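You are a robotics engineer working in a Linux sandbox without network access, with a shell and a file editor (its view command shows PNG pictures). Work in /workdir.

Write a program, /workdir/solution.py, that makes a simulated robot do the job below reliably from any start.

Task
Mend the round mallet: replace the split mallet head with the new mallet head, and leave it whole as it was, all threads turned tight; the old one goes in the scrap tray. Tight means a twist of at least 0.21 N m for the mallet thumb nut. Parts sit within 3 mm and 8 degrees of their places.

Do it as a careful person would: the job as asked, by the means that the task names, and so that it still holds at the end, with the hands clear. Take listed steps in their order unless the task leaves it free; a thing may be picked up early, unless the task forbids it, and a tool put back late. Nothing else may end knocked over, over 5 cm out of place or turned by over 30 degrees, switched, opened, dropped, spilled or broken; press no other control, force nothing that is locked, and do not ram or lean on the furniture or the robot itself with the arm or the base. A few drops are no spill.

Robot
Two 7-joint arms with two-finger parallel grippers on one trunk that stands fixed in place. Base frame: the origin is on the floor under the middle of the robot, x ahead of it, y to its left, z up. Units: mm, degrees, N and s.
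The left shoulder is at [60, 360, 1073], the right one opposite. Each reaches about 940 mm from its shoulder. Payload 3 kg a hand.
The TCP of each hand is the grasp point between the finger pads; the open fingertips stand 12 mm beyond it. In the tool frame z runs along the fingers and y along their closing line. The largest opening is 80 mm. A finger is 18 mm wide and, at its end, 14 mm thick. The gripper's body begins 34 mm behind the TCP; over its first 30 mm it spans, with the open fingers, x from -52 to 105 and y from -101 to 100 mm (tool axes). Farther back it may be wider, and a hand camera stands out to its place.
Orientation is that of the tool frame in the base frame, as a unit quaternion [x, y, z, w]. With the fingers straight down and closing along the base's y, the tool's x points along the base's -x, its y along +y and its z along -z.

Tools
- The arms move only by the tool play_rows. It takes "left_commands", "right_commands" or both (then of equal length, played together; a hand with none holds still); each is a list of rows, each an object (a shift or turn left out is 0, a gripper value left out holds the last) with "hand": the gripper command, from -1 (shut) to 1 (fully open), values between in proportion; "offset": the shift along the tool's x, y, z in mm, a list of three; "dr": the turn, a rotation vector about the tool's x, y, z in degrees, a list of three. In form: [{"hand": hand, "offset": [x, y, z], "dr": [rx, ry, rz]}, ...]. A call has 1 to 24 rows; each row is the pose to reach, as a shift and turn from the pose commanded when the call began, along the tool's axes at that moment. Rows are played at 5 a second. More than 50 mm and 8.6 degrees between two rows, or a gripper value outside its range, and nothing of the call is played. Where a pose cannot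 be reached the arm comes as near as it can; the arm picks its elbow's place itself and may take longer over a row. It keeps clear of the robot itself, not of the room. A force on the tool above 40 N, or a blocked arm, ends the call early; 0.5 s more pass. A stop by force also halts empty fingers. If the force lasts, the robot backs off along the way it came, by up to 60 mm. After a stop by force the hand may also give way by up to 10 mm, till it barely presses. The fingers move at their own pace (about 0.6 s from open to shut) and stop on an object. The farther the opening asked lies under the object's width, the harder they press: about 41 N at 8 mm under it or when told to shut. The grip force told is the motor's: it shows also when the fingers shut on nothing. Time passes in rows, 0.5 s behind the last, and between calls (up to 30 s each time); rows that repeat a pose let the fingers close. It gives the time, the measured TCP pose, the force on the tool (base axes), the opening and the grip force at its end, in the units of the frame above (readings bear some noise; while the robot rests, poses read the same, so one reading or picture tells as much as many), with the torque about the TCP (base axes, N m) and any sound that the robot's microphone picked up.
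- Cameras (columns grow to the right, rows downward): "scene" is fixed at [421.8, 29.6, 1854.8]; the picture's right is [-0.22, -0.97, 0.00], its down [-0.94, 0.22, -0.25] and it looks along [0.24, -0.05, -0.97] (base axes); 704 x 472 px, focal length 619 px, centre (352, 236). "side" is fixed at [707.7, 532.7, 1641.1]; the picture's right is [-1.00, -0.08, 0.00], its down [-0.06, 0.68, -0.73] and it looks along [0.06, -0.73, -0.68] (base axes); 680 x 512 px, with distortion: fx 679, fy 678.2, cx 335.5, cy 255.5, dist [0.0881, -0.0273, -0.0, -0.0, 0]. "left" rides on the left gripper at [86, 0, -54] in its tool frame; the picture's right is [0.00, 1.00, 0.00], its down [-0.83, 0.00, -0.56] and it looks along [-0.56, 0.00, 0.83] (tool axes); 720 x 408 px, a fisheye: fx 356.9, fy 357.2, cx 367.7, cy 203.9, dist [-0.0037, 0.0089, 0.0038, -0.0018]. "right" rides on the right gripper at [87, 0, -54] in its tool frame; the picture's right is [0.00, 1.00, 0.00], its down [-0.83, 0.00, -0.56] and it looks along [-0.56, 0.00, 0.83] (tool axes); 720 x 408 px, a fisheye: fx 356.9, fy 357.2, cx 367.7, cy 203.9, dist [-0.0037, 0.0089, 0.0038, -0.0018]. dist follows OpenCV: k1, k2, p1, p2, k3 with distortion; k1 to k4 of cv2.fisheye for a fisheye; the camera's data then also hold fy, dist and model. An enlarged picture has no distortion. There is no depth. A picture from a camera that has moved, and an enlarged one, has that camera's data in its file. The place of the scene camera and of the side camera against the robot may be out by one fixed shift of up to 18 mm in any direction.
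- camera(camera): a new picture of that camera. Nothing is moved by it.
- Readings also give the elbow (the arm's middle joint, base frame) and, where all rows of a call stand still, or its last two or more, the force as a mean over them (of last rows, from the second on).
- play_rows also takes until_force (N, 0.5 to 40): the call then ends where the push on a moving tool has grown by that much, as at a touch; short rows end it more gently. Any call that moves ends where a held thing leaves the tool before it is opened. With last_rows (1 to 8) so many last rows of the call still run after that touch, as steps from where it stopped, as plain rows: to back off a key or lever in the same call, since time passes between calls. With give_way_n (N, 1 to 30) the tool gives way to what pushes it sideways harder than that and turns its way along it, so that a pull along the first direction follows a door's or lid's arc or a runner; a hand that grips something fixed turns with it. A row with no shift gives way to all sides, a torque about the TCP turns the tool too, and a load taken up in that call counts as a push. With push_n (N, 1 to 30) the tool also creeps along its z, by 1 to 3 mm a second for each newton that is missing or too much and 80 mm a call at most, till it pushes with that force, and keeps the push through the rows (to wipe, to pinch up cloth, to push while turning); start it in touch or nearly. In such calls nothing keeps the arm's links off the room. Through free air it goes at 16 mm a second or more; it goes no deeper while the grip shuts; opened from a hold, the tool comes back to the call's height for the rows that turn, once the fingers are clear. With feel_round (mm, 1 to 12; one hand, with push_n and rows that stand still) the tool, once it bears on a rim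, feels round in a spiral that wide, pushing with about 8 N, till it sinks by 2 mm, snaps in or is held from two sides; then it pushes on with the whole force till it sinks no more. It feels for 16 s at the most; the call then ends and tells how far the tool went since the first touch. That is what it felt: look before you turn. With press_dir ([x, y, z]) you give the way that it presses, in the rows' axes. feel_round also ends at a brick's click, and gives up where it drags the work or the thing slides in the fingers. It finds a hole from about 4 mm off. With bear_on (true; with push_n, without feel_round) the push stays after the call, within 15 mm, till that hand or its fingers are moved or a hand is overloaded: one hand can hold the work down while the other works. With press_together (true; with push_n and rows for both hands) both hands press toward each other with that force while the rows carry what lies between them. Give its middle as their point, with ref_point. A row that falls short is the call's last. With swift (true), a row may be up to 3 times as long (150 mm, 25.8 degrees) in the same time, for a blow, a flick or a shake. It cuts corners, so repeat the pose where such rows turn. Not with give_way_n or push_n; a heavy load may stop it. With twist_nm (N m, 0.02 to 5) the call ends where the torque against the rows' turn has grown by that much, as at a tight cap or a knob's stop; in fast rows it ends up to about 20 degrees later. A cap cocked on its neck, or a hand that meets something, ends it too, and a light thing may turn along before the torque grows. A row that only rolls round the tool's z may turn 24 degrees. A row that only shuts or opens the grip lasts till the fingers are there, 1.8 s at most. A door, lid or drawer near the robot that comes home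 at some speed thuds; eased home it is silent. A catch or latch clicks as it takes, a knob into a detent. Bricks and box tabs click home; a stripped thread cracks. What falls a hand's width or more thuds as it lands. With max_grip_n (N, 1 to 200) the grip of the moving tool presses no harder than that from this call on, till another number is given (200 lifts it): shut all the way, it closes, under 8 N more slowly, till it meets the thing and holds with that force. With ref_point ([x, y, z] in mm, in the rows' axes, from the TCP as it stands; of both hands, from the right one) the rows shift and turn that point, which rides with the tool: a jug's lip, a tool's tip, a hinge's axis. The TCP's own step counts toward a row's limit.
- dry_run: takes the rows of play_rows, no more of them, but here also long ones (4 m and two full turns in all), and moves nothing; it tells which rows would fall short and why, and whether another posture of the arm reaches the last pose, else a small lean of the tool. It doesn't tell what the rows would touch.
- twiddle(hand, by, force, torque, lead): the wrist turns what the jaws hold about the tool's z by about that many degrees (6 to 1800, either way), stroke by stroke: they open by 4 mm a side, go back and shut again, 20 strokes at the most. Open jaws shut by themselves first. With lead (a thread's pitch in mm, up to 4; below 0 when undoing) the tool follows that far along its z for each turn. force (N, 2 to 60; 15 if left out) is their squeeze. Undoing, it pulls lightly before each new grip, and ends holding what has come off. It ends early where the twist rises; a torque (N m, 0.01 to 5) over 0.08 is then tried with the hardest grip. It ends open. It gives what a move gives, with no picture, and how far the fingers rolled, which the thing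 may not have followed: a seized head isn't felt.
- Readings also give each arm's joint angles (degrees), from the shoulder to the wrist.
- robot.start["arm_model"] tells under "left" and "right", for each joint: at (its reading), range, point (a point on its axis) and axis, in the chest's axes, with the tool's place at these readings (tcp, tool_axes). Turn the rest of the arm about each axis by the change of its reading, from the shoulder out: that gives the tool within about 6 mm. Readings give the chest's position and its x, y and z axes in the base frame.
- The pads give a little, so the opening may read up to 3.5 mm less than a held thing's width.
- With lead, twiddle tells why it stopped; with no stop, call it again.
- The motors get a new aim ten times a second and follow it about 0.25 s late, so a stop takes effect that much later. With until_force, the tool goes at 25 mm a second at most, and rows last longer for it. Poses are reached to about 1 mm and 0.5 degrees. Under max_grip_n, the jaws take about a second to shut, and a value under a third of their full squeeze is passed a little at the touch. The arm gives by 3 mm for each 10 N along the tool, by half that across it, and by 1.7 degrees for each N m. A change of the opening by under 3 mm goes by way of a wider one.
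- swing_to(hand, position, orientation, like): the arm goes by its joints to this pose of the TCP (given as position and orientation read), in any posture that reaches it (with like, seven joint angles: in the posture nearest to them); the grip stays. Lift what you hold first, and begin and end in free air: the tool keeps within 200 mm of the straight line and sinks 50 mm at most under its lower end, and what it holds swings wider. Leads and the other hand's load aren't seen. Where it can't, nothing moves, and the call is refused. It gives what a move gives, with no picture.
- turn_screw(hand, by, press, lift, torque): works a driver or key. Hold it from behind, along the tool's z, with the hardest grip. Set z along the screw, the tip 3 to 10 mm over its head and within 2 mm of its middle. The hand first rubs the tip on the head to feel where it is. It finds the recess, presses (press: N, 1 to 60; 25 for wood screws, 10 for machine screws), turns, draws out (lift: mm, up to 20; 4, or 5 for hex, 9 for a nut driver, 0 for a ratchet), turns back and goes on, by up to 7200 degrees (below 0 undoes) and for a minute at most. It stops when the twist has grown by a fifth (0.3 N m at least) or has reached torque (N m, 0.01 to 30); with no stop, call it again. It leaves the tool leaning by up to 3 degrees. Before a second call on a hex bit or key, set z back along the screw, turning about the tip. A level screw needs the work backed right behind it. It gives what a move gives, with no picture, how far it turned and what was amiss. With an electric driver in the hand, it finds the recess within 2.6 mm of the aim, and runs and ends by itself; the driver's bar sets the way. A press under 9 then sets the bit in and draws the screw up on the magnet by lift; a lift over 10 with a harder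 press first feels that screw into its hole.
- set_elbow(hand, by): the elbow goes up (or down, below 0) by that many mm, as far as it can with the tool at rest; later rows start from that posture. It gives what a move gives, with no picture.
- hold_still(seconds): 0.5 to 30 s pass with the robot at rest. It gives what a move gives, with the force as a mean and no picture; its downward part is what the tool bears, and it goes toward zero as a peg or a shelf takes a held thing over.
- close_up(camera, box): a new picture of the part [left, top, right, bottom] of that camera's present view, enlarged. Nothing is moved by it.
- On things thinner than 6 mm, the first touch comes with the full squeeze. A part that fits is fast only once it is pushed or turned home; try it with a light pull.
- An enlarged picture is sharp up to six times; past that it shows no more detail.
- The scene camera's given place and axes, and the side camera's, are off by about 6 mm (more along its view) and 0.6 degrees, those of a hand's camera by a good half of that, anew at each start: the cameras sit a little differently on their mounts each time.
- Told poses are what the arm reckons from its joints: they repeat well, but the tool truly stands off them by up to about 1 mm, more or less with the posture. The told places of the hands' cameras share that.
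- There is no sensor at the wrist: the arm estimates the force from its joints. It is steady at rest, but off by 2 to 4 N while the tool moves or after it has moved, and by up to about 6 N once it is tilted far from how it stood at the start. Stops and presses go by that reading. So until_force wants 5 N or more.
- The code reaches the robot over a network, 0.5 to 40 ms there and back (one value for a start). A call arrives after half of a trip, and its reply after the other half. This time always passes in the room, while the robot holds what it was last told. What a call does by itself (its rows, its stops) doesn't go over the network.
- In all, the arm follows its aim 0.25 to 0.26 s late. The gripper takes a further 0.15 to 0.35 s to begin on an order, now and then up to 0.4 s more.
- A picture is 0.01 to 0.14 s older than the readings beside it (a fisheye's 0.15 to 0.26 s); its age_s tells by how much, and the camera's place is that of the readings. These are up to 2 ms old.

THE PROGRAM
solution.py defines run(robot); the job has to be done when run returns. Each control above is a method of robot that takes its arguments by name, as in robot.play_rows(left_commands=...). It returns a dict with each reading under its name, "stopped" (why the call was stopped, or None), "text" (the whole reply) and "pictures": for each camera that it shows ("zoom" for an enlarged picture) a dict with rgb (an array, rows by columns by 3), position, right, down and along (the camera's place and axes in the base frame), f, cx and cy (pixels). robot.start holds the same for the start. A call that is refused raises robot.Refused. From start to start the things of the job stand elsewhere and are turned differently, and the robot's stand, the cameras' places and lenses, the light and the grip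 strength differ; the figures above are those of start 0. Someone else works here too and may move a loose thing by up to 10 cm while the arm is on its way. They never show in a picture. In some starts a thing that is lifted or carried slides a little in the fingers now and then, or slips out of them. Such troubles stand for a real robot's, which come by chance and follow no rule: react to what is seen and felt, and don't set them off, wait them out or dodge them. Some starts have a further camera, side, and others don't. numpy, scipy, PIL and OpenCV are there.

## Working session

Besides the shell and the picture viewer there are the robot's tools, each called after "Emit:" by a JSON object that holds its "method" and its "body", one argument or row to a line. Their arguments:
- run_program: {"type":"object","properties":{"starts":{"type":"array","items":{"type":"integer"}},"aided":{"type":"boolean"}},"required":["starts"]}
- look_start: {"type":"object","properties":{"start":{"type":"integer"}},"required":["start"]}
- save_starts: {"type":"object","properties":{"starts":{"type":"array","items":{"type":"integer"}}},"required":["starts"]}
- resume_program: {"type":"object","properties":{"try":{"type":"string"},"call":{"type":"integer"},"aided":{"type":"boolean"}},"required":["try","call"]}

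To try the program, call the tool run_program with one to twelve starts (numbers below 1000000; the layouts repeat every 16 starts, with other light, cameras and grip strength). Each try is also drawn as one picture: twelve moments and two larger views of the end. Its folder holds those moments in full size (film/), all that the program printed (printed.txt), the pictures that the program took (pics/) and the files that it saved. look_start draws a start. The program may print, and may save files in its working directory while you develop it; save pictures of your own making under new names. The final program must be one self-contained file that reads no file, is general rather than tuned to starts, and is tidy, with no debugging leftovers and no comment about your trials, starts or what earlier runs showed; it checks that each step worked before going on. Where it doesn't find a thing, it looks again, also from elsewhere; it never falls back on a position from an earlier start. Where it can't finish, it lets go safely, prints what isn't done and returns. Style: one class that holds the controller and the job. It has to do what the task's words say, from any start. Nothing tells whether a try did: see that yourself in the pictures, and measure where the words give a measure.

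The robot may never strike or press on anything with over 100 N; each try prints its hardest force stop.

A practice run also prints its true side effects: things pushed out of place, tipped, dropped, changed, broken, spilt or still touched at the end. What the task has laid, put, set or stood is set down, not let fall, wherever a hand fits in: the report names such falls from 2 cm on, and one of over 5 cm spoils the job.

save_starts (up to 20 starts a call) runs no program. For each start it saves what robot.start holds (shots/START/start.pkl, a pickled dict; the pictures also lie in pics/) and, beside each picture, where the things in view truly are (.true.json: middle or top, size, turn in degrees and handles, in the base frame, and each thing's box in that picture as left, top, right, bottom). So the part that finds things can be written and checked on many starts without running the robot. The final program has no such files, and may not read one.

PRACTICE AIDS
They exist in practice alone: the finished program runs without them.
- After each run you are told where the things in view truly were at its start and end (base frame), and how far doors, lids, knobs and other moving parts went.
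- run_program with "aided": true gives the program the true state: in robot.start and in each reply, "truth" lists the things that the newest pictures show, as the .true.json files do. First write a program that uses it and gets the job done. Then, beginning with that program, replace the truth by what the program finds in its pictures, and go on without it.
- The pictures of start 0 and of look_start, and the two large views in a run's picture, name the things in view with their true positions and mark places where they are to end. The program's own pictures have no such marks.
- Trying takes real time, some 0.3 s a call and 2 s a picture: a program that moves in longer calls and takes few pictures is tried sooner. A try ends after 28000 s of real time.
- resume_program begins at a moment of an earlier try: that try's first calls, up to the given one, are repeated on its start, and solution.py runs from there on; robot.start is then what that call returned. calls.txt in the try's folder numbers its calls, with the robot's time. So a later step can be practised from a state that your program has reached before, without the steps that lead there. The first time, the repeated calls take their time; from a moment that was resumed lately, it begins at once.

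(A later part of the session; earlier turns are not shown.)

```bash
cd /workdir && cat build.sh && wc -l src/* && cat src/a_vision.py
```

```text
#!/bin/bash
cd /workdir
if [ "$1" = final ]; then cat src/a_vision.py src/b_job.py > solution.py; else cat src/a_vision.py src/b_job.py src/z_trace.py > solution.py; fi
python -c "import ast;ast.parse(open('/workdir/solution.py').read())"
  436 src/a_vision.py
  893 src/b_job.py
   28 src/y_drop.py
   38 src/y_flip.py
   38 src/y_near.py
   19 src/y_tw.py
   33 src/y_tw2.py
   52 src/y_tw3.py
   81 src/z_trace.py
 1618 total
"""Mend the round mallet: swap the split head for the new one and tighten the thumb nut.

Every part is a turned piece. It is spotted by its colour, and then placed exactly by laying
the outline of its section on the edges in a picture. Units: mm, degrees, N and N m.
"""
from contextlib import suppress
from functools import partial
from itertools import pairwise

import cv2
import numpy as np
from scipy.spatial.distance import cdist
from scipy.spatial.transform import Rotation

UP = np.array([0.0, 0.0, 1.0])

# Half sections of the parts, as (radius, height over the part's foot).
HEAD = [(8.4, 2.8), (25.2, 2.8), (28.6, 58.3), (22.1, 58.3), (22.1, 70.3), (20.6, 72), (8.4, 72)]
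SECTION = {
    "handle": [(0, -6), (18, -6), (18, 0), (8.1, 0), (8.1, 62.5), (5, 65.5), (4.05, 65.5),
               (4.05, 97.4), (3.05, 99), (0, 99)],
    "split head": HEAD,
    "new head": HEAD,
    "hoop": [(22.4, 0.8), (28.5, 0.8), (28.5, 11.8), (27.1, 13.5), (22.4, 13.5)],
    "washer": [(4.4, 0.9), (21.25, 0.9), (21.25, 8.9), (17.2, 12), (4.4, 12)],
    "nut": [(4.3, 0), (9, 0), (9, 4), (15.05, 4), (15.05, 12.7), (14.25, 14), (4.3, 14)],
}
RADIUS = {part: max(r for r, _ in section) for part, section in SECTION.items()}
HEIGHT = {part: max(z for _, z in section) for part, section in SECTION.items()}
STUD_TIP = [np.array([(0, 86), (4.05, 86), *SECTION["handle"][-3:]], float)]

# Heights on the mallet count from the top of the handle's collar.
SEAT = {"handle": 0, "split head": 0, "new head": 0, "hoop": 58, "washer": 72, "nut": 84}
SEAT_PLAY = 3
BENCH_BELOW_COLLAR = 116
BLOCK_RADIUS, BLOCK_HEIGHT = 52, 50
TRAY_SIZE, TRAY_FLOOR = (110, 130, 30), 4

# The nut's thread: its pitch, and how far over its seat the nut comes free.
PITCH, THREAD = 1.25, 8.1

# The twist that a tight nut bears, and by how much the arm's estimate of it may run ahead.
TIGHT, TWIST_NOISE = 0.21, 0.07

# Where a part is gripped: the lowest height that the fingertips may reach, and its width there.
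GRIP = {"split head": (58.3, 44.2), "new head": (58.3, 44.2), "hoop": (0, 57), "washer": (0, 42), "nut": (0, 30)}
OPENING = {part: 2 * RADIUS[part] + 18 for part in GRIP}

# The push that counts as a touch, and where a part is aimed in turn if it catches on the stud:
# (ahead, aside) as the hand's camera sees it, which judges distance worst.
TOUCH = 7
AIMS = [(0, 0), (1.2, 0), (-1.2, 0), (0.6, 1), (-0.6, -1), (-0.6, 1), (0.6, -1), (2.4, 0), (-2.4, 0)]

# The arms. SENSE tells which way the last joint runs when the tool rolls about its z.
SENSE = {"left": -1, "right": 1}
ROLL_RANGE, EASY_ROLLS = (-188, 100), range(-165, 90, 15)
UPPER_ARM, FOREARM, WRIST_OFFSET, TOOL_LENGTH = 327, 393, 88, 207
FULL_STRETCH = 705
FINGERTIP = 12.4
HAND_BOX = ((-52, -101, -100), (105, 101, -34))
ELBOW_PLAY = 12
REST_JOINTS = [-10, -32, -10, 122, -5, 89, -18]
FOREARM_BALLS = [(384, 0, 65), (320, 0, 60), (260, 5, 58), (200, 40, 48), (150, 72, 36), (100, 85, 36),
                 (50, 88, 42), (0, 85, 50), (0, 25, 56), (0, -12, 56)]

# Colours against that of the bench: hue as (log R/G, log G/B), its spread, log G, its spread.
BRASS = ((0.11, 0.82), 0.17, -0.3, 1.1)
COLOUR = {
    "bench": ((0.02, 0.01), 0.11, -0.15, 0.8),
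    "tray": ((-0.42, -0.45), 0.13, -0.6, 1.1),
    "split head": ((-0.09, -0.10), 0.12, -0.78, 0.58),
    "new head": ((0.40, 0.16), 0.14, -0.9, 0.9),
    "washer": ((-0.20, -0.22), 0.08, 0.0, 0.9),
    "hoop": BRASS,
    "nut": BRASS,
}

# How clear the edges under a part's outline are at least when the part is there.
CLEAR = {"handle": 0.33, "split head": 0.35, "new head": 0.39, "hoop": 0.45, "washer": 0.45, "nut": 0.47}
CONVINCING = 0.18

# What a thing looks like: level rings (height, inner radius, outer radius, weight) that have its
# colour where the weight is positive and lack it where the weight is negative.
HEAD_RINGS = [(72, 10, 20, 0.5), (8, 0, 22, 0.5), (36, 44, 56, -0.9)]
RINGS = {
    "mallet": [(98, 5, 14, 0.5), (71, 23, 28, 0.5), (84, 17, 21, -0.3), (71, 34, 42, -0.8)],
    "split head": HEAD_RINGS,
    "new head": HEAD_RINGS,
    "hoop": [(13, 23, 28, 1.0), (7, 0, 14, -0.6), (7, 36, 44, -0.8)],
    "washer": [(12, 6, 17, 1.0), (6, 28, 36, -0.9)],
    "nut": [(14, 5, 14, 1.0), (8, 22, 30, -1.0)],
}

# The map of the work place: cells of CELL mm over the reach of the arms.
CELL = 2.5
MAP = np.stack(np.meshgrid(np.arange(350, 1100, CELL), np.arange(-560, 560, CELL), indexing="ij"), -1)


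def unit(v):
    return v / (np.linalg.norm(v, axis=-1, keepdims=True) + 1e-12)


def apart(a, b):
    """Level distance between points."""
    return np.linalg.norm(np.asarray(a)[..., :2] - np.asarray(b)[..., :2], axis=-1)


def turn_between(a, b):
    """The least rotation that takes direction a to direction b."""
    normal = np.cross(a, b)
    hinge = unit(normal) if normal.any() else np.array([1.0, 0.0, 0.0])
    return Rotation.from_rotvec(hinge * np.arctan2(np.linalg.norm(normal), a @ b)).as_matrix()


def ring(centre, radius, count=16):
    angle = np.linspace(0, 2 * np.pi, count, endpoint=False)
    return centre + radius * np.stack([np.cos(angle), np.sin(angle), 0 * angle], -1)


def project(pic, points):
    """Pixels (column, row) at which a picture shows points of the base frame."""
    c = (points - pic["position"]) @ np.array([pic["right"], pic["down"], pic["along"]]).T
    if pic.get("model") == "fisheye":
        r = np.hypot(c[..., 0], c[..., 1]) + 1e-9
        angle = np.arctan2(r, c[..., 2])
        s = angle * np.polyval([*pic["dist"][::-1], 1], angle ** 2) / r
    else:
        s = 1 / np.maximum(c[..., 2], 1.0)
        if pic.get("model"):
            k1, k2, _, _, k3 = pic["dist"]
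            s = s * np.polyval([k3, k2, k1, 1], np.minimum((c[..., :2] ** 2).sum(-1) * s * s, 1.0))
    return np.stack([pic["cx"] + pic["f"] * c[..., 0] * s,
                     pic["cy"] + pic.get("fy", pic["f"]) * c[..., 1] * s], -1)


def sample(image, pixels):
    """Values of an image at an array of pixels, 0 outside it."""
    grid = pixels.reshape(len(pixels), -1, 2).astype(np.float32)
    return cv2.remap(image, grid, None, cv2.INTER_LINEAR).reshape(*pixels.shape[:-1], *image.shape[2:])


def tints(rgb):
    log = np.log(cv2.GaussianBlur(rgb.astype(np.float32), (0, 0), 0.8) + 4)
    return np.stack([log[..., 0] - log[..., 1], log[..., 1] - log[..., 2], log[..., 1]], -1)


def bench_tint(rgb):
    """The bench's colour under this camera and light: the warmest of the large, light areas."""
    t = tints(rgb).reshape(-1, 3)[::7]
    warmth = t[:, 0] + t[:, 1]
    wood = (abs(t[:, 0] - t[:, 1]) < 0.15) & (warmth < 0.8) & (t[:, 2] > np.percentile(t[:, 2], 35))
    if wood.any():
        t, warmth = t[wood], warmth[wood]
    level = np.percentile(warmth, 88, method="nearest")
    for _ in range(4):
        alike = abs(warmth - level) < 0.08
        level = np.median(warmth[alike])
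    return np.median(t[alike], axis=0)


def likeness(pic, thing):
    """How well each pixel has the colour of a thing, paler or stronger, from 0 to 1."""
    hue, hue_spread, light, light_spread = COLOUR[thing]
    seen = pic["tints"]
    strength = np.clip(seen[..., :2] @ hue / np.dot(hue, hue), 0.65, 1.3)
    distance = (((seen[..., :2] - strength[..., None] * hue) / hue_spread) ** 2).sum(-1)
    distance += ((seen[..., 2] - light) / light_spread) ** 2
    return (1 / (1 + distance ** 2)).astype(np.float32)


def from_above(pic, image, z):
    """An image of a picture laid out on the map, for things at height z."""
    return sample(image, project(pic, np.dstack([MAP, np.full(MAP.shape[:2], z)])))


def kernel_cells(reach):
    steps = np.arange(-int(reach / CELL) - 1, int(reach / CELL) + 2) * CELL
    return np.stack(np.meshgrid(steps, steps, indexing="ij"), -1)


def mean_over(image, mask):
    return cv2.filter2D(image, -1, (mask / mask.sum()).astype(np.float32), borderType=cv2.BORDER_CONSTANT)


def ring_scores(pic, image, rings, z):
    """For each cell of the map, how well a thing with its foot there at height z fits the colours."""
    score = 0
    for height, inner, outer, weight in rings:
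        r = np.linalg.norm(kernel_cells(outer), axis=-1)
        score = score + weight * mean_over(from_above(pic, image, z + height), (r >= inner) & (r <= outer))
    return score


def peaks(score, z, count, least):
    """The best separate cells of a map of scores, as (score, point)."""
    found, score = [], score.copy()
    while len(found) < count and score.max() > least:
        cell = np.unravel_index(score.argmax(), score.shape)
        found.append((score[cell], np.append(MAP[cell], z)))
        score[apart(MAP, MAP[cell]) < 35] = 0
    return found


def tray_in(pic, bench, allowed):
    """The best fit of a blue rectangle among the allowed cells, as (score, middle, yaw)."""
    blue = from_above(pic, likeness(pic, "tray"), bench + TRAY_SIZE[2] / 2)
    cells, best = kernel_cells(110), (0.0, None, 0.0)
    for yaw in range(0, 180, 6):
        along = cells @ Rotation.from_euler("z", yaw, degrees=True).as_matrix()[:2, :2]
        outside = (np.abs(along) - np.array(TRAY_SIZE[:2]) / 2).max(-1)
        score = allowed * (mean_over(blue, (outside < 0) & (outside > -20))
                           - mean_over(blue, (outside > 2) & (outside < 16)))
        for value, middle in peaks(score, bench, 1, best[0]):
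            best = (value, middle, yaw)
    return best


def tray_points(middle, yaw):
    """Points on the tray's rim, and points under its floor."""
    steps = np.linspace(-0.5, 0.5, 9)
    points = np.array([(x, y, 1 if 0.5 in (abs(x), abs(y)) else -1) for x in steps for y in steps])
    return middle + points * TRAY_SIZE @ rotation(yaw * UP).T


def solid(parts):
    """Sections of parts as they sit on the mallet, or of one part on its own foot."""
    return [np.array(SECTION[part], float) + [0, SEAT[part] - SEAT[parts[0]]] for part in parts]


def outline(shape, eye, arc=4.0, per_arc=5):
    """Short arcs of the rims and flanks of a turned shape that can be seen from a point.

    All in the shape's own frame; gives points and tangents as (arcs, per_arc, 3).
    """
    points, tangents = [], []
    distance, bearing = np.hypot(eye[0], eye[1]), np.arctan2(eye[1], eye[0])
    inside_arc = (np.arange(per_arc) + 0.5) / per_arc
    body = np.zeros((600, 160), np.uint8)
    for section in shape:
        cv2.fillPoly(body, [np.round((section + [0, 20]) * 4).astype(np.int32)], 1)
        for (r, z), (r2, z2) in zip(section, np.roll(section, -1, 0)):
            if r > 0:
                count = max(14, int(2 * np.pi * r / arc))
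                a = bearing + 2 * np.pi * (np.arange(count)[:, None] + inside_arc) / count
                points.append(np.stack([r * np.cos(a), r * np.sin(a), z + 0 * a], -1))
                tangents.append(np.stack([-np.sin(a), np.cos(a), 0 * a], -1))
            if z2 - z < 3:
                continue
            graze = (r + (r2 - r) / (z2 - z) * (eye[2] - z)) / max(distance, 1e-6)
            if abs(graze) < 1:
                count = max(1, int((z2 - z) / arc))
                share = (np.arange(count)[:, None] + inside_arc)[..., None] / count
                for a in bearing + np.arccos(graze) * np.array([1, -1]):
                    low, high = np.array([[r, r, z], [r2, r2, z2]]) * [np.cos(a), np.sin(a), 1]
                    points.append(low + share * (high - low))
                    tangents.append(np.broadcast_to(unit(high - low), points[-1].shape))
    points, tangents = np.concatenate(points), np.concatenate(tangents)
    ends = points[:, [0, -1], None]
    rays = ends + unit(eye - ends) * np.r_[np.arange(0.3, 6, 0.4), np.arange(6, 110, 2.0)][:, None]
    columns = np.minimum(np.hypot(rays[..., 0], rays[..., 1]) * 4 + 0.5, 159).astype(int)
    rows = np.clip((rays[..., 2] + 20) * 4 + 0.5, 0, 599).astype(int)
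    seen = ~cv2.erode(body, np.ones((3, 3), np.uint8))[rows, columns].any(axis=(1, 2))
    return points[seen], tangents[seen]


def in_view(pic, points):
    """Which points lie in the picture, behind neither the fingers nor what they hold."""
    pixels = project(pic, points)
    free = pic.get("free", np.ones(pic["rgb"].shape[:2], np.float32))
    seen = sample(free, pixels) > 0.99
    if "tool" in pic:
        tcp, axes, opening = pic["tool"]
        local, eye = (points - tcp) @ axes, (pic["position"] - tcp) @ axes
        rays = local[..., None, :] + (eye - local)[..., None, :] * np.linspace(0, 0.9, 50)[:, None]
        beside = np.abs(rays[..., 1]) - opening / 2
        seen &= ~((np.abs(rays[..., 0]) < 11) & (rays[..., 2] < 13) & (beside > -1.5) & (beside < 28)).any(-1)
    return seen


def fit(pic, shape, foot, axis=UP, shift=3.0, tilt=0.0):
    """Lay the outline of a shape on the edges in a picture.

    shift (one value or x, y, z) and tilt tell how far off the given pose may be. Trial poses are
    drawn round the best one so far, ever closer and against ever sharper edges. Gives the foot,
    the axis, and how clear the edges under the outline are, from 0 to 1.
    """
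    random = np.random.default_rng(0)
    doubt = np.r_[np.broadcast_to(shift, 3), tilt, tilt] + 1e-6
    moved, top, clearness = np.zeros(5), max(s[:, 1].max() for s in shape), 0.0
    offsets = np.arange(-41, 42)
    for blur in np.geomspace(max(doubt.max() / 4, 0.3), 0.06, 9):
        axes, pivot = turn_between(UP, axis), foot + top * axis
        points, tangents = outline(shape, (pic["position"] - foot) @ axes)
        points, tangents = foot + points @ axes.T, tangents @ axes.T
        seen = in_view(pic, points[:, [0, -1]]).all(1)
        if seen.sum() < 15:
            return foot, axis, 0.0
        points, tangents, middles = points[seen], tangents[seen], points[seen][:, 2]
        pixels = project(pic, points)
        normals = unit(project(pic, points + 0.1 * tangents) - pixels)[..., ::-1] * [1, -1]
        per_mm = np.linalg.norm(project(pic, pivot + pic["right"]) - project(pic, pivot))
        step = max(0.7, blur * per_mm / 2)
        tone = cv2.GaussianBlur(pic["tone"], (0, 0), max(0.7, step * 0.6))
        across = sample(tone, pixels[:, :, None] + normals[:, :, None] * step * offsets[:, None]).mean(1)
        edge = np.linalg.norm(across[:, 2:] - across[:, :-2], axis=-1)
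        edge = edge / (edge + 0.12)
        motions = [*np.eye(3), *(np.radians(np.cross(e, middles - pivot)) for e in axes.T[:2])]
        gain = np.array([((project(pic, middles + 0.1 * m) - pixels[:, 2]) * normals[:, 2]).sum(-1)
                         for m in motions]) * 10 / step
        stiffness = gain @ gain.T / len(edge) * (step / per_mm / blur / 4) ** 2 + np.diag(doubt ** -2)
        trials = random.normal(size=(3000, 5)) @ np.linalg.inv(np.linalg.cholesky(stiffness))
        trials *= random.uniform(0.1, 1, (3000, 1))
        spots = np.stack(np.broadcast_arrays(trials @ gain + 40, np.arange(len(edge))), -1)
        scores = sample(edge, spots).mean(1)
        best = np.argsort(0.004 * (((moved + trials) / doubt) ** 2).sum(1) - scores)[:12]
        near = best[np.abs((trials[best] - trials[best[0]]) @ gain).mean(1) < 2]
        change, clearness = trials[near].mean(0), scores[best[0]]
        axis = Rotation.from_rotvec(axes[:, :2] @ change[3:], degrees=True).apply(axis)
        foot, moved = pivot + change[:3] - top * axis, moved + change
    return foot, axis, float(clearness)


def best_fit(pic, shape, guesses, shift, tilt=0.0):
    """The clearest of the fits from several guesses at (foot, axis); upright wins a near tie."""
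    fits = [fit(pic, shape, foot, axis, shift, tilt) for foot, axis in guesses]
    return max(fits, key=lambda found: found[2] + 0.015 * found[1][2])


def has_colour(pic, part, foot, axis=UP):
    """Whether the picture shows the part's colour where the part would be in this pose."""
    points = ring(HEIGHT[part] / 2 * UP, (SECTION[part][-1][0] + RADIUS[part]) / 2, 24)
    points = foot + points @ turn_between(UP, axis).T + 3 * UP
    points = points[in_view(pic, points)]
    return len(points) > 0 and sample(likeness(pic, part), project(pic, points)).mean() > 0.25


def lies(axis):
    return abs(axis[2]) < 0.6


def under(part, foot, axis):
    """The point under a part's middle that is level with its lowest edge."""
    radii, heights = np.transpose(SECTION[part])
    lowest = (heights * axis[2] - radii * np.linalg.norm(axis[:2])).min() if abs(axis[2]) < 1 else \
        min(0, HEIGHT[part] * axis[2])
    return foot + np.append(axis[:2] * HEIGHT[part] / 2, lowest)


def grasp_point(part, foot, axis, upright):
    """The TCP at which to grip a part: the fingertips' lowest corner stays just clear of what is under it."""
    middle = foot + axis * HEIGHT[part] / 2
    if lies(axis):
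        return middle
    return middle + (GRIP[part][0] - HEIGHT[part] / 2 + 1.5 - FINGERTIP * upright[2] + 9 * abs(upright[0])) * UP


def rotation(vector):
    return Rotation.from_rotvec(vector, degrees=True).as_matrix()


def turn_of(matrix):
    return Rotation.from_matrix(matrix).as_rotvec(degrees=True)


def bearing_of(v):
    return np.degrees(np.arctan2(v[1], v[0]))


def other_hand(hand):
    return "left" if hand == "right" else "right"


def frame(x, z):
    """Axes with this z, and their x as near to this one as can be."""
    y = unit(np.cross(z, x))
    return np.stack([np.cross(y, z), y, z], -1)


def tool_axes(yaw, upright=-UP):
    """Axes of a tool that faces this way, leant so that its own direction `upright` points up."""
    axes = rotation(yaw * UP) @ np.diag([-1.0, 1.0, -1.0])
    return turn_between(axes @ upright, UP) @ axes


def wrist_of(shoulder, tcp, axes):
    """The wrist's middle, the forearm's direction and the wrist's axis, with the elbow up."""
    flange, forearm = tcp - TOOL_LENGTH * axes[:, 2], unit(shoulder - tcp)
    for _ in range(3):
        hinge = unit(np.cross(axes[:, 2], forearm))
        wrist = flange + WRIST_OFFSET * np.cross(hinge, axes[:, 2])
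        back, span = unit(shoulder - wrist), np.linalg.norm(shoulder - wrist)
        bend = np.arccos(min(1, (FOREARM ** 2 + span ** 2 - UPPER_ARM ** 2) / (2 * FOREARM * span))) + 0.2
        forearm = np.cos(bend) * back + np.sin(bend) * unit(UP - back[2] * back)
    return wrist, forearm, hinge


def box_distance(points, low, high):
    beyond = np.maximum(low - points, points - high)
    return (np.linalg.norm(np.maximum(beyond, 0), axis=1) + np.minimum(beyond.max(1), 0)).min()


def clearance(shoulder, tcp, axes, opening, points, bench):
    """The least distance from fingers, hand, wrist and forearm to any of the points, or hand to bench."""
    wrist, forearm, hinge = wrist_of(shoulder, tcp, axes)
    inward = hinge * np.sign(shoulder[1])
    balls = [(wrist + back * forearm + side * inward, radius + ELBOW_PLAY) for back, side, radius in FOREARM_BALLS]
    balls += [(tcp - back * axes[:, 2], 55) for back in (128, 170, 205, 245)]
    centres, radii = map(np.array, zip(*balls))
    local, span = (points - tcp) @ axes, opening / 2 + 24
    return min((cdist(points, centres) - radii).min(), box_distance(local, *HAND_BOX),
               box_distance(local, (-10, -span, -34), (10, span, FINGERTIP)),
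               tcp[2] + (HAND_BOX * axes[2]).min(0).sum() - bench)


def column(foot, radius, height):
    """Points on an upright cylinder."""
    return np.concatenate([np.vstack([foot + z * UP, ring(foot + z * UP, radius, 12)])
                           for z in np.arange(height, 0, -18)])


def opened(cells, radius):
    """Those cells of the map that discs of this radius can cover without covering any others."""
    disc = np.linalg.norm(kernel_cells(radius), axis=-1) <= radius
    return cv2.morphologyEx(cells.astype(np.uint8), cv2.MORPH_OPEN, disc.astype(np.uint8)) > 0


def patch_at(cells, where):
    """The connected patch of cells that covers most of some other cells."""
    count, labels = cv2.connectedComponents(cells.astype(np.uint8), connectivity=4)
    return labels == 1 + np.bincount(labels[where], minlength=count + 1)[1:].argmax()


def steepness(pic):
    """How sharply the picture changes at each pixel; light and shade fade gently, outlines do not."""
    tone = cv2.GaussianBlur(pic["tone"], (0, 0), 1.0)
    return np.sqrt((cv2.Sobel(tone, -1, 1, 0) ** 2 + cv2.Sobel(tone, -1, 0, 1) ** 2).mean(-1)) / 8
```

```bash
cd /workdir && sed -n 1,420p src/b_job.py
```

```text
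class MalletRepair:
    """Drives the robot through the job. A step that did not work raises RuntimeError."""

    def __init__(self, robot):
        self.robot = robot
        self.state = robot.start
        chest, chest_axes = np.array(self.state["chest position"]), np.array(self.state["chest axes"])
        self.shoulder = {hand: chest + np.array(self.state["arm_model"][hand]["point"][1]) @ chest_axes
                         for hand in SENSE}
        self.first_pose = {hand: self.pose(hand) for hand in SENSE}
        self.lens = dict(self.state["pictures"])
        self.tint = {camera: bench_tint(pic["rgb"]) for camera, pic in self.lens.items()}
        self.offset = {camera: np.zeros(3) for camera in self.lens}
        self.touched = {}       # for each calibrated hand, the collar's height as it felt it
        self.hand = None        # the hand at work; the other one is parked
        self.load = None        # what it holds: (part, foot, axis), in tool axes
        self.collar = None      # the middle of the top of the handle's collar
        self.bench = None       # the height of the bench
        self.mounted = ["handle", "split head", "hoop", "washer", "nut"]
        self.raised = 0.0       # how far the topmost of these stands over its seat
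        self.loose = {}         # (foot, axis) of the parts on the bench and in the tray
        self.lost = None        # a part that may have fallen, and so may rest any way up
        self.misses = []        # where it has been sought in vain
        self.tray = None        # (middle, yaw)
        self.on_bench = np.ones(MAP.shape[:2], bool)
        self.room = np.zeros(MAP.shape[:2])
        self.clutter = np.zeros((0, 3))

    # Moving

    def pose(self, hand=None):
        hand = hand or self.hand
        return (np.array(self.state[hand + "_position"], float),
                Rotation.from_quat(self.state[hand + "_orientation"]).as_matrix())

    def reading(self, name):
        return self.state[f"{self.hand}_{name}"]

    def play(self, rows, opening=None, **options):
        """Play rows with the hand at work; gives why they were stopped, or None."""
        if opening is not None:
            rows = [dict(row, hand=opening / 40 - 1) for row in rows]
        self.state = self.robot.play_rows(**{self.hand + "_commands": rows}, **options)
        return self.state["stopped"]

    def grip(self, opening):
        self.play([{}], opening)

    def follow(self, poses, step=40.0, **options):
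        """Pass through poses, by at most `step` a row; gives why it was stopped, or None."""
        poses = list(poses)
        for _ in range(8):
            start, start_axes = tcp, axes = self.pose()
            rows = []
            while poses and len(rows) < 21:
                shift, turn = poses[0][0] - tcp, turn_of(axes.T @ poses[0][1])
                left = np.ceil(max(np.linalg.norm(shift) / step, np.linalg.norm(turn) / 8, 1))
                tcp, axes = tcp + shift / left, axes @ rotation(turn / left)
                rows.append({"offset": ((tcp - start) @ start_axes).tolist(),
                             "dr": turn_of(start_axes.T @ axes).tolist()})
                if left == 1:
                    poses.pop(0)
            stopped = self.play(rows if poses else rows + rows[-1:], **options)
            if stopped or not poses:
                return stopped
        return "the arm makes no headway"

    def go(self, tcp, axes=None, via=(), within=2.0, **options):
        """Move through free air, and correct the pose once if it is missed."""
        axes = self.pose()[1] if axes is None else axes
        for poses, allowed in (([*via, (tcp, axes)], within), ([(tcp, axes)], within + 3)):
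            stopped = self.follow(poses, **options)
            if stopped:
                raise RuntimeError(stopped)
            if np.linalg.norm(self.pose()[0] - tcp) < allowed:
                return
        raise RuntimeError("the arm does not reach its pose")

    def feel_to(self, tcp, axes, step=2.5):
        """Move slowly to a pose till something is met; gives how far short of it that was, or None."""
        stopped = self.follow([(tcp, axes)], step=step, until_force=TOUCH)
        if self.load and not self.holds():
            raise RuntimeError(f"the {self.load[0]} has left the fingers")
        return np.linalg.norm(self.pose()[0] - tcp) if stopped else None

    def reach(self, tcp, axes):
        """Bring the open fingers round a part."""
        if (self.feel_to(tcp, axes, step=4) or 0) > 3:
            raise RuntimeError("the fingers met something on their way")

    def roll(self, angle, opening=None, press=0.0, step=24.0, **options):
        """Set the grip, then roll the tool about its z; gives why it was stopped, or None."""
        count, shift = int(np.ceil(abs(angle) / step)), [0, 0, press]
        rows = [{}] + [{"offset": shift}] * bool(press)
        rows += [{"offset": shift, "dr": [0, 0, angle * k / count]} for k in range(1, count + 1)]
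        return self.play(rows, opening, **options)

    def roll_to(self, joint):
        """The roll that brings the last joint to this angle."""
        return SENSE[self.hand] * (joint - self.reading("joint angles")[6])

    def safe_height(self):
        """The TCP's height at which the hand and its load clear the mallet."""
        if self.collar is None:
            return self.pose()[0][2]
        hang = np.linalg.norm(self.load[1]) if self.load else 0
        return self.collar[2] + HEIGHT["handle"] + 22 + max(hang, 24)

    def highest(self, tcp, axes):
        """The point over this one that is as near to the safe height as the arm reaches."""
        shoulder = self.shoulder[self.hand]
        wrist = wrist_of(shoulder, tcp, axes)[0]
        spare = shoulder[2] + np.sqrt(max(FULL_STRETCH ** 2 - apart(wrist, shoulder) ** 2, 0)) - wrist[2]
        return tcp + max(0, min(spare, self.safe_height() - tcp[2])) * UP

    def rise(self):
        tcp, axes = self.pose()
        top = self.highest(tcp, axes)
        if top[2] > tcp[2] + 2:
            self.go(top, within=5, step=20)

    def raise_elbow(self):
        """Bring the elbow back up if it has swung aside."""
        shoulder = self.shoulder[self.hand]
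        aside = unit(np.cross(UP, wrist_of(shoulder, *self.pose())[0] - shoulder))
        if abs((self.reading("elbow") - shoulder) @ aside) > 45:
            with suppress(self.robot.Refused):
                self.state = self.robot.set_elbow(hand=self.hand, by=150)

    def cross_to(self, tcp, axes, **options):
        """Rise, and cross over to a pose above tcp, turning the way that the last joint allows."""
        self.rise()
        self.raise_elbow()
        start, start_axes = self.pose()
        shoulder = self.shoulder[self.hand]
        swing = bearing_of(tcp - shoulder) - bearing_of(start - shoulder)
        turn = bearing_of(axes[:, 1]) - bearing_of(start_axes[:, 1])
        joint = self.reading("joint angles")[6]
        turn = min(turn + 360 * np.arange(-2, 3),
                   key=lambda t: abs(joint + SENSE[self.hand] * (swing - t) - np.mean(ROLL_RANGE)))
        lean = turn_of((rotation(turn * UP) @ start_axes).T @ axes)
        count = int(max(apart(start, tcp) / 36, abs(turn) / 7.5)) + 1
        poses = []
        for share in np.arange(1, count + 1) / count:
            turned = rotation(share * turn * UP) @ start_axes @ rotation(share * lean)
            poses.append((self.highest(start + share * (tcp - start), turned), turned))
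        self.go(*poses[-1], via=poses[:-1], **options)

    def rest_pose(self):
        """Aside, out of the other arm's way and the scene camera's view."""
        shoulder = self.shoulder[self.hand]
        return shoulder + [350, np.sign(shoulder[1]) * 160, 180], tool_axes(0)

    def shoulder_is_flipped(self):
        return abs(self.reading("joint angles")[2]) > 90

    def retreat(self):
        """Go to the rest pose, and there into the usual posture."""
        tcp, axes = self.rest_pose()
        self.cross_to(tcp, axes, within=10)
        if self.shoulder_is_flipped():
            with suppress(self.robot.Refused):
                self.state = self.robot.swing_to(hand=self.hand, position=tcp.tolist(), like=REST_JOINTS,
                                                 orientation=Rotation.from_matrix(axes).as_quat().tolist())

    def travel(self, tcp, axes, **options):
        """Go to a pose above tcp, and be there in the posture that the clearances assume."""
        self.cross_to(tcp, axes, **options)
        if self.shoulder_is_flipped():
            self.retreat()
            self.cross_to(tcp, axes, **options)
        self.raise_elbow()

    def park(self):
        if self.hand:
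            self.retreat()
            self.hand = None

    def switch_to(self, hand):
        if hand != self.hand:
            self.park()
            self.hand = hand

    def use(self, hand=None):
        """Work with this hand, or with the one nearer to the mallet."""
        self.switch_to(hand or min(SENSE, key=lambda side: apart(self.shoulder[side], self.collar)))
        if self.hand not in self.touched:
            self.calibrate()

    def over_mallet(self):
        self.use()
        self.travel(self.collar, tool_axes(bearing_of(self.collar - self.shoulder[self.hand])))

    def holds(self, part=None):
        """Whether the fingers stand as wide as the load, or this part, is."""
        part = part or self.load[0]
        return GRIP[part][1] - 4 < self.reading("gripper_width") < 2 * RADIUS[part] + 2

    # Seeing

    def picture(self, camera, around=None):
        """A new picture; an enlarged one if points are given that it has to show."""
        tcp, axes = self.pose(camera) if camera in SENSE else (np.zeros(3), np.eye(3))
        shift = axes @ self.offset[camera]
        if around is None:
            pic = dict(self.robot.camera(camera=camera)["pictures"][camera])
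            self.tint[camera] = bench_tint(pic["rgb"])
        else:
            first, first_axes = self.first_pose.get(camera, (tcp, axes))
            pixels = project(self.lens[camera], first + (around - shift - tcp) @ axes @ first_axes.T)
            size = np.array(self.lens[camera]["rgb"].shape[1::-1])
            side = np.clip(np.ptp(pixels, axis=0).max() + 10, 90, size.min())
            corner = np.clip((pixels.min(0) + pixels.max(0) - side) / 2, 0, size - side)
            box = [int(v) for v in (*corner, *(corner + side))]
            pic = dict(self.robot.close_up(camera=camera, box=box)["pictures"]["zoom"])
        pic.update(camera=camera, position=np.array(pic["position"]) + shift,
                   tints=tints(pic["rgb"]) - self.tint[camera], tone=np.log(pic["rgb"].astype(np.float32) + 20))
        if camera in SENSE:
            pic["tool"] = (tcp, axes, self.state[camera + "_gripper_width"])
        return pic

    def views(self):
        """Pictures of the work place: the scene camera's, then a hand's from one place after another."""
        self.park()
        yield self.picture("scene")
        for hand in SENSE:
            for ahead, inward in ((480, 260), (600, 200), (520, 60)):
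                self.switch_to(hand)
                shoulder = self.shoulder[hand]
                self.travel(shoulder + [ahead, -np.sign(shoulder[1]) * inward, 170], tool_axes(0), within=5)
                yield self.picture(hand)

    def spot_mallet(self, pic, heights, allowed=1):
        """The collar of the whole mallet as a picture and an enlargement show it, or None."""
        brass = likeness(pic, "nut")
        found = [peak for z in heights
                 for peak in peaks(allowed * ring_scores(pic, brass, RINGS["mallet"], z), z, 2, 0.4)]
        for _, collar in sorted(found, key=lambda peak: -peak[0])[:4]:
            zoom = self.picture(pic["camera"], column(collar, 50, 115))
            ray = unit(collar + HEIGHT["handle"] * UP - pic["position"])
            guesses = [(collar + depth * ray, UP) for depth in (-40, -20, 0, 20, 40)]
            collar, _, clearness = best_fit(zoom, solid(self.mounted), guesses, (5, 5, 10))
            if clearness > 0.5 and has_colour(zoom, "nut", collar + SEAT["nut"] * UP):
                return collar
        return None

    def spot_tray(self, pic):
        """Look for the tray; a known place is given up only for a clear or a much better fit."""
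        allowed, enough = self.on_bench, 0.5
        if self.tray:
            off = apart(MAP, self.tray[0])
            allowed, enough = allowed & (off < 130), np.clip(tray_in(pic, self.bench, off < 8)[0] + 0.15, 0.5, 0.77)
        score, middle, yaw = tray_in(pic, self.bench, allowed)
        there = score > enough and in_view(pic, tray_points(middle, yaw)).all()
        if there:
            self.tray = (middle, yaw)
        return there

    def spot(self, pic, part):
        """The most convincing sight of a loose part, near its place if that is known: (merit, pose)."""
        known = {other: under(other, *pose) for other, pose in self.loose.items()}
        place = known.pop(part, None)
        allowed = self.on_bench & (place is None or apart(MAP, place) < 130)
        allowed &= ~self.hidden_by(pic, self.collar + np.arange(0, HEIGHT["handle"], 10)[:, None] * UP, 18)
        for other, point in known.items():
            allowed &= apart(MAP, point) > RADIUS[other]
        found = peaks(allowed * ring_scores(pic, likeness(pic, part), RINGS[part], self.bench), self.bench, 4, 0.3)
        if place is not None and any(apart(point, place) < 10 for _, point in found):
            return np.inf, self.loose[part]
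        best = (-np.inf, None)
        for score, point in found:
            clearness, pose = self.look_at(pic["camera"], part, point)
            merit = clearness - CLEAR[part] + 0.3 * score - 0.2 * sum(apart(point, p) < 25 for p in self.misses)
            if pose and merit > best[0]:
                best = (merit, pose)
        return best

    def look_at(self, camera, part, point):
        """Place a part that rests about here exactly; gives the clearness and its pose, or None for that."""
        pic = self.picture(camera, column(point, RADIUS[part] + 22, HEIGHT[part] + 4))
        ways, tilt = ([UP, -UP, *ring(0, 1, 12)], 8) if part == self.lost else ([UP], 0)
        guesses = [(point - under(part, 0, axis), axis) for axis in ways]
        foot, axis, clearness = best_fit(pic, solid([part]), guesses, (5, 5, 2.5), tilt)
        if abs(axis[2]) > np.cos(np.radians(8)):
            foot, axis = foot + (axis - np.sign(axis[2]) * UP) * HEIGHT[part] / 2, np.sign(axis[2]) * UP
        point = under(part, foot, axis)
        gap, ray = point[2] - self.bench - TRAY_FLOOR * self.in_tray(point), point - pic["position"]
        there = clearness > CLEAR[part] - 0.07 and abs(gap) < 12 and has_colour(pic, part, foot, axis)
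        return clearness, (foot - ray * gap / ray[2], axis) if there else None

    def see_loose(self, part):
        """Whether the hand's camera finds a loose part about in its place; notes its exact pose."""
        pose = self.look_at(self.hand, part, under(part, *self.loose[part]))[1]
        if pose:
            self.loose[part] = pose
        return bool(pose)

    def survey(self, part):
        """Find a loose part, looking from one place after another till a sight is convincing."""
        best = (-np.inf, None)
        for pic in self.views():
            best = max(best, self.spot(pic, part), key=lambda sight: sight[0])
            if best[0] > CONVINCING:
                break
        if best[1] is None:
            raise RuntimeError(f"the {part} is nowhere to be seen")
        self.loose[part] = best[1]

    def look_round(self):
        """Look down from the hand; gives whether anything lies elsewhere than was thought."""
        def places():
            return [self.tray[0], *(foot for foot, _ in self.loose.values())]

        before, pic = places(), self.picture(self.hand)
        self.spot_tray(pic)
        for part, pose in self.loose.items():
            merit, seen = self.spot(pic, part) if part != "split head" or part == self.lost else (0, pose)
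            self.loose[part] = seen if merit > CONVINCING / 2 else pose
        return (apart(before, places()) > 12).any()

    def hidden_by(self, pic, points, radius):
        """The cells of the map that balls round some points hide from a camera."""
        hidden, rays = np.zeros(MAP.shape[:2], np.uint8), points - pic["position"]
        for ray, stretch in zip(rays, (self.bench - pic["position"][2]) / rays[:, 2]):
            row, col = ((pic["position"] + stretch * ray)[:2] - MAP[0, 0]) / CELL
            if 0 < stretch < 10:
                cv2.circle(hidden, (int(col), int(row)), int(radius * stretch / CELL), 1, -1)
        return hidden > 0

    def map_bench(self, pic):
        """Note where the bench is, and where it is bare; gives the cells that something covers."""
        arms = [np.linspace(a, b, 8) for hand in SENSE for a, b in pairwise(
            [self.shoulder[hand], self.state[hand + "_elbow"],
             wrist_of(self.shoulder[hand], *self.pose(hand))[0], self.pose(hand)[0] + 50 * UP])]
        seen = from_above(pic, np.ones(pic["rgb"].shape[:2], np.float32), self.bench) > 0.9
        seen &= ~self.hidden_by(pic, np.vstack(arms), 115)
        wood = seen & (cv2.blur(from_above(pic, likeness(pic, "bench"), self.bench), (3, 3)) > 0.4)
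        smooth = seen & (from_above(pic, steepness(pic), self.bench) < 0.03)
        near = wood & (apart(MAP, self.collar) < 250) & (MAP[..., 0] > self.collar[0])
        wood, smooth = patch_at(opened(wood, 8), near), patch_at(opened(smooth, 6), near)
        if not (wood & smooth).any():
            raise RuntimeError("the bench is nowhere to be seen")
        behind_edge = MAP[..., 0] >= np.percentile(MAP[wood & smooth, 0], 0.3)
        right, left = np.percentile(MAP[behind_edge & smooth, 1], [0.3, 99.7])
        self.on_bench = behind_edge & (~seen | (MAP[..., 1] >= right) & (MAP[..., 1] <= left))
        free = np.pad(self.on_bench & ~opened(~smooth, 10), 1).astype(np.uint8)
        self.room = CELL * cv2.distanceTransform(free, cv2.DIST_L2, 5)[1:-1, 1:-1]
        return self.on_bench & seen & ~smooth & ~wood

    def map_clutter(self, pic, covered):
        """Take whatever large thing covers the bench, and has no part in the job, as tall."""
        tall = opened(covered & ~self.hidden_by(pic, self.obstacles(), 22), 24)
        rim = MAP[tall & (cv2.blur(tall.astype(np.float32), (3, 3)) < 0.9)][::4]
        self.clutter = np.array([(x, y, self.bench + z) for x, y in rim for z in range(20, 240, 40)]).reshape(-1, 3)
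        self.on_bench &= ~tall

    def see_mallet(self, pic, parts):
        """Where the collar is, going by the handle and these parts on it."""
        collar = np.append(self.collar[:2], self.touched[self.hand])
        collar, _, clearness = fit(pic, solid(parts), collar, shift=(2.5, 2.5, 0))
        if clearness < CLEAR["handle"]:
            raise RuntimeError("the mallet does not look as it should")
        return collar

    def sight_mallet(self):
        """Where the collar is according to a camera that may still be well off."""
        pic = self.picture(self.hand, column(self.collar + 5 * UP, 54, HEIGHT["handle"]))
        guesses = [(foot, UP) for foot in (self.collar, *ring(self.collar, 9, 6), *ring(self.collar, 18, 12))]
        collar, _, clearness = best_fit(pic, solid(self.mounted), guesses, 5)
        if clearness < CLEAR["handle"]:
            raise RuntimeError("the hand's camera does not find the mallet")
        return collar

    def mallet_picture(self):
        points = column(self.collar + 5 * UP, 36, HEIGHT["handle"])
        if self.load:
            tcp, axes = self.pose()
            part, foot, _ = self.load
            points = np.vstack([points, column(tcp + axes @ foot, RADIUS[part] + 3, HEIGHT[part] + 3)])
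        return self.picture(self.hand, points)

    def see_top(self, part, lifts=None):
        """Whether a part is the topmost on the mallet, about so far over its seat; notes how far."""
        pic = self.mallet_picture()
        below = [other for other in self.mounted if other != part]
        seat = self.collar + SEAT[part] * UP
        fits = [fit(pic, solid([part]), seat + lift * UP, shift=(1, 1, 2)) for lift in lifts or [self.raised]]
        foot, _, clearness = max(fits, key=lambda f: f[2] * (apart(f[0], seat) < 4))
        if clearness < CLEAR[part] or apart(foot, seat) > 4 or foot[2] < seat[2] - 4 or not has_colour(pic, part, foot):
            return False
        self.collar = self.see_mallet(pic, below + [part] if foot[2] < seat[2] + SEAT_PLAY else below)
        ray = foot - pic["position"]
        foot = foot + ray * ((self.collar - foot)[:2] @ ray[:2]) / (ray[:2] @ ray[:2])
        self.mounted, self.raised = below + [part], foot[2] - self.collar[2] - SEAT[part]
        return True

    def see_load(self, pic):
        """Measure how the part sits in the fingers, and mark what it hides in the picture."""
        part, foot, axis = self.load
        tcp, axes = self.pose()
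        foot, axis, clearness = fit(pic, solid([part]), tcp + axes @ foot, axes @ axis, shift=3.5, tilt=5)
        if not self.holds() or clearness < CLEAR[part]:
            raise RuntimeError(f"the {part} is not in the fingers as it should be")
        self.load = (part, (foot - tcp) @ axes, axis @ axes)
        rims = np.concatenate([ring(z * UP, r + 1.5) for r, z in SECTION[part]]) @ turn_between(UP, axis).T
        hull = cv2.convexHull(project(pic, foot + rims).astype(np.int32))
        pic["free"] = cv2.fillConvexPoly(np.ones(pic["rgb"].shape[:2], np.float32), hull, 0)

    def calibrate(self):
        """Find how far the hand's camera sits off its told place.

        Two looks at the mallet from opposite sides give the level part, a touch on the stud the rest.
        """
        hand = self.hand
        axes = tool_axes(bearing_of(self.collar - self.shoulder[hand]))
        if not self.touched:
            self.travel(self.collar + (HEIGHT["handle"] + 110) * UP, axes, within=5, opening=80)
            heights = self.collar[2] + np.array([-25, 0, 25])
```

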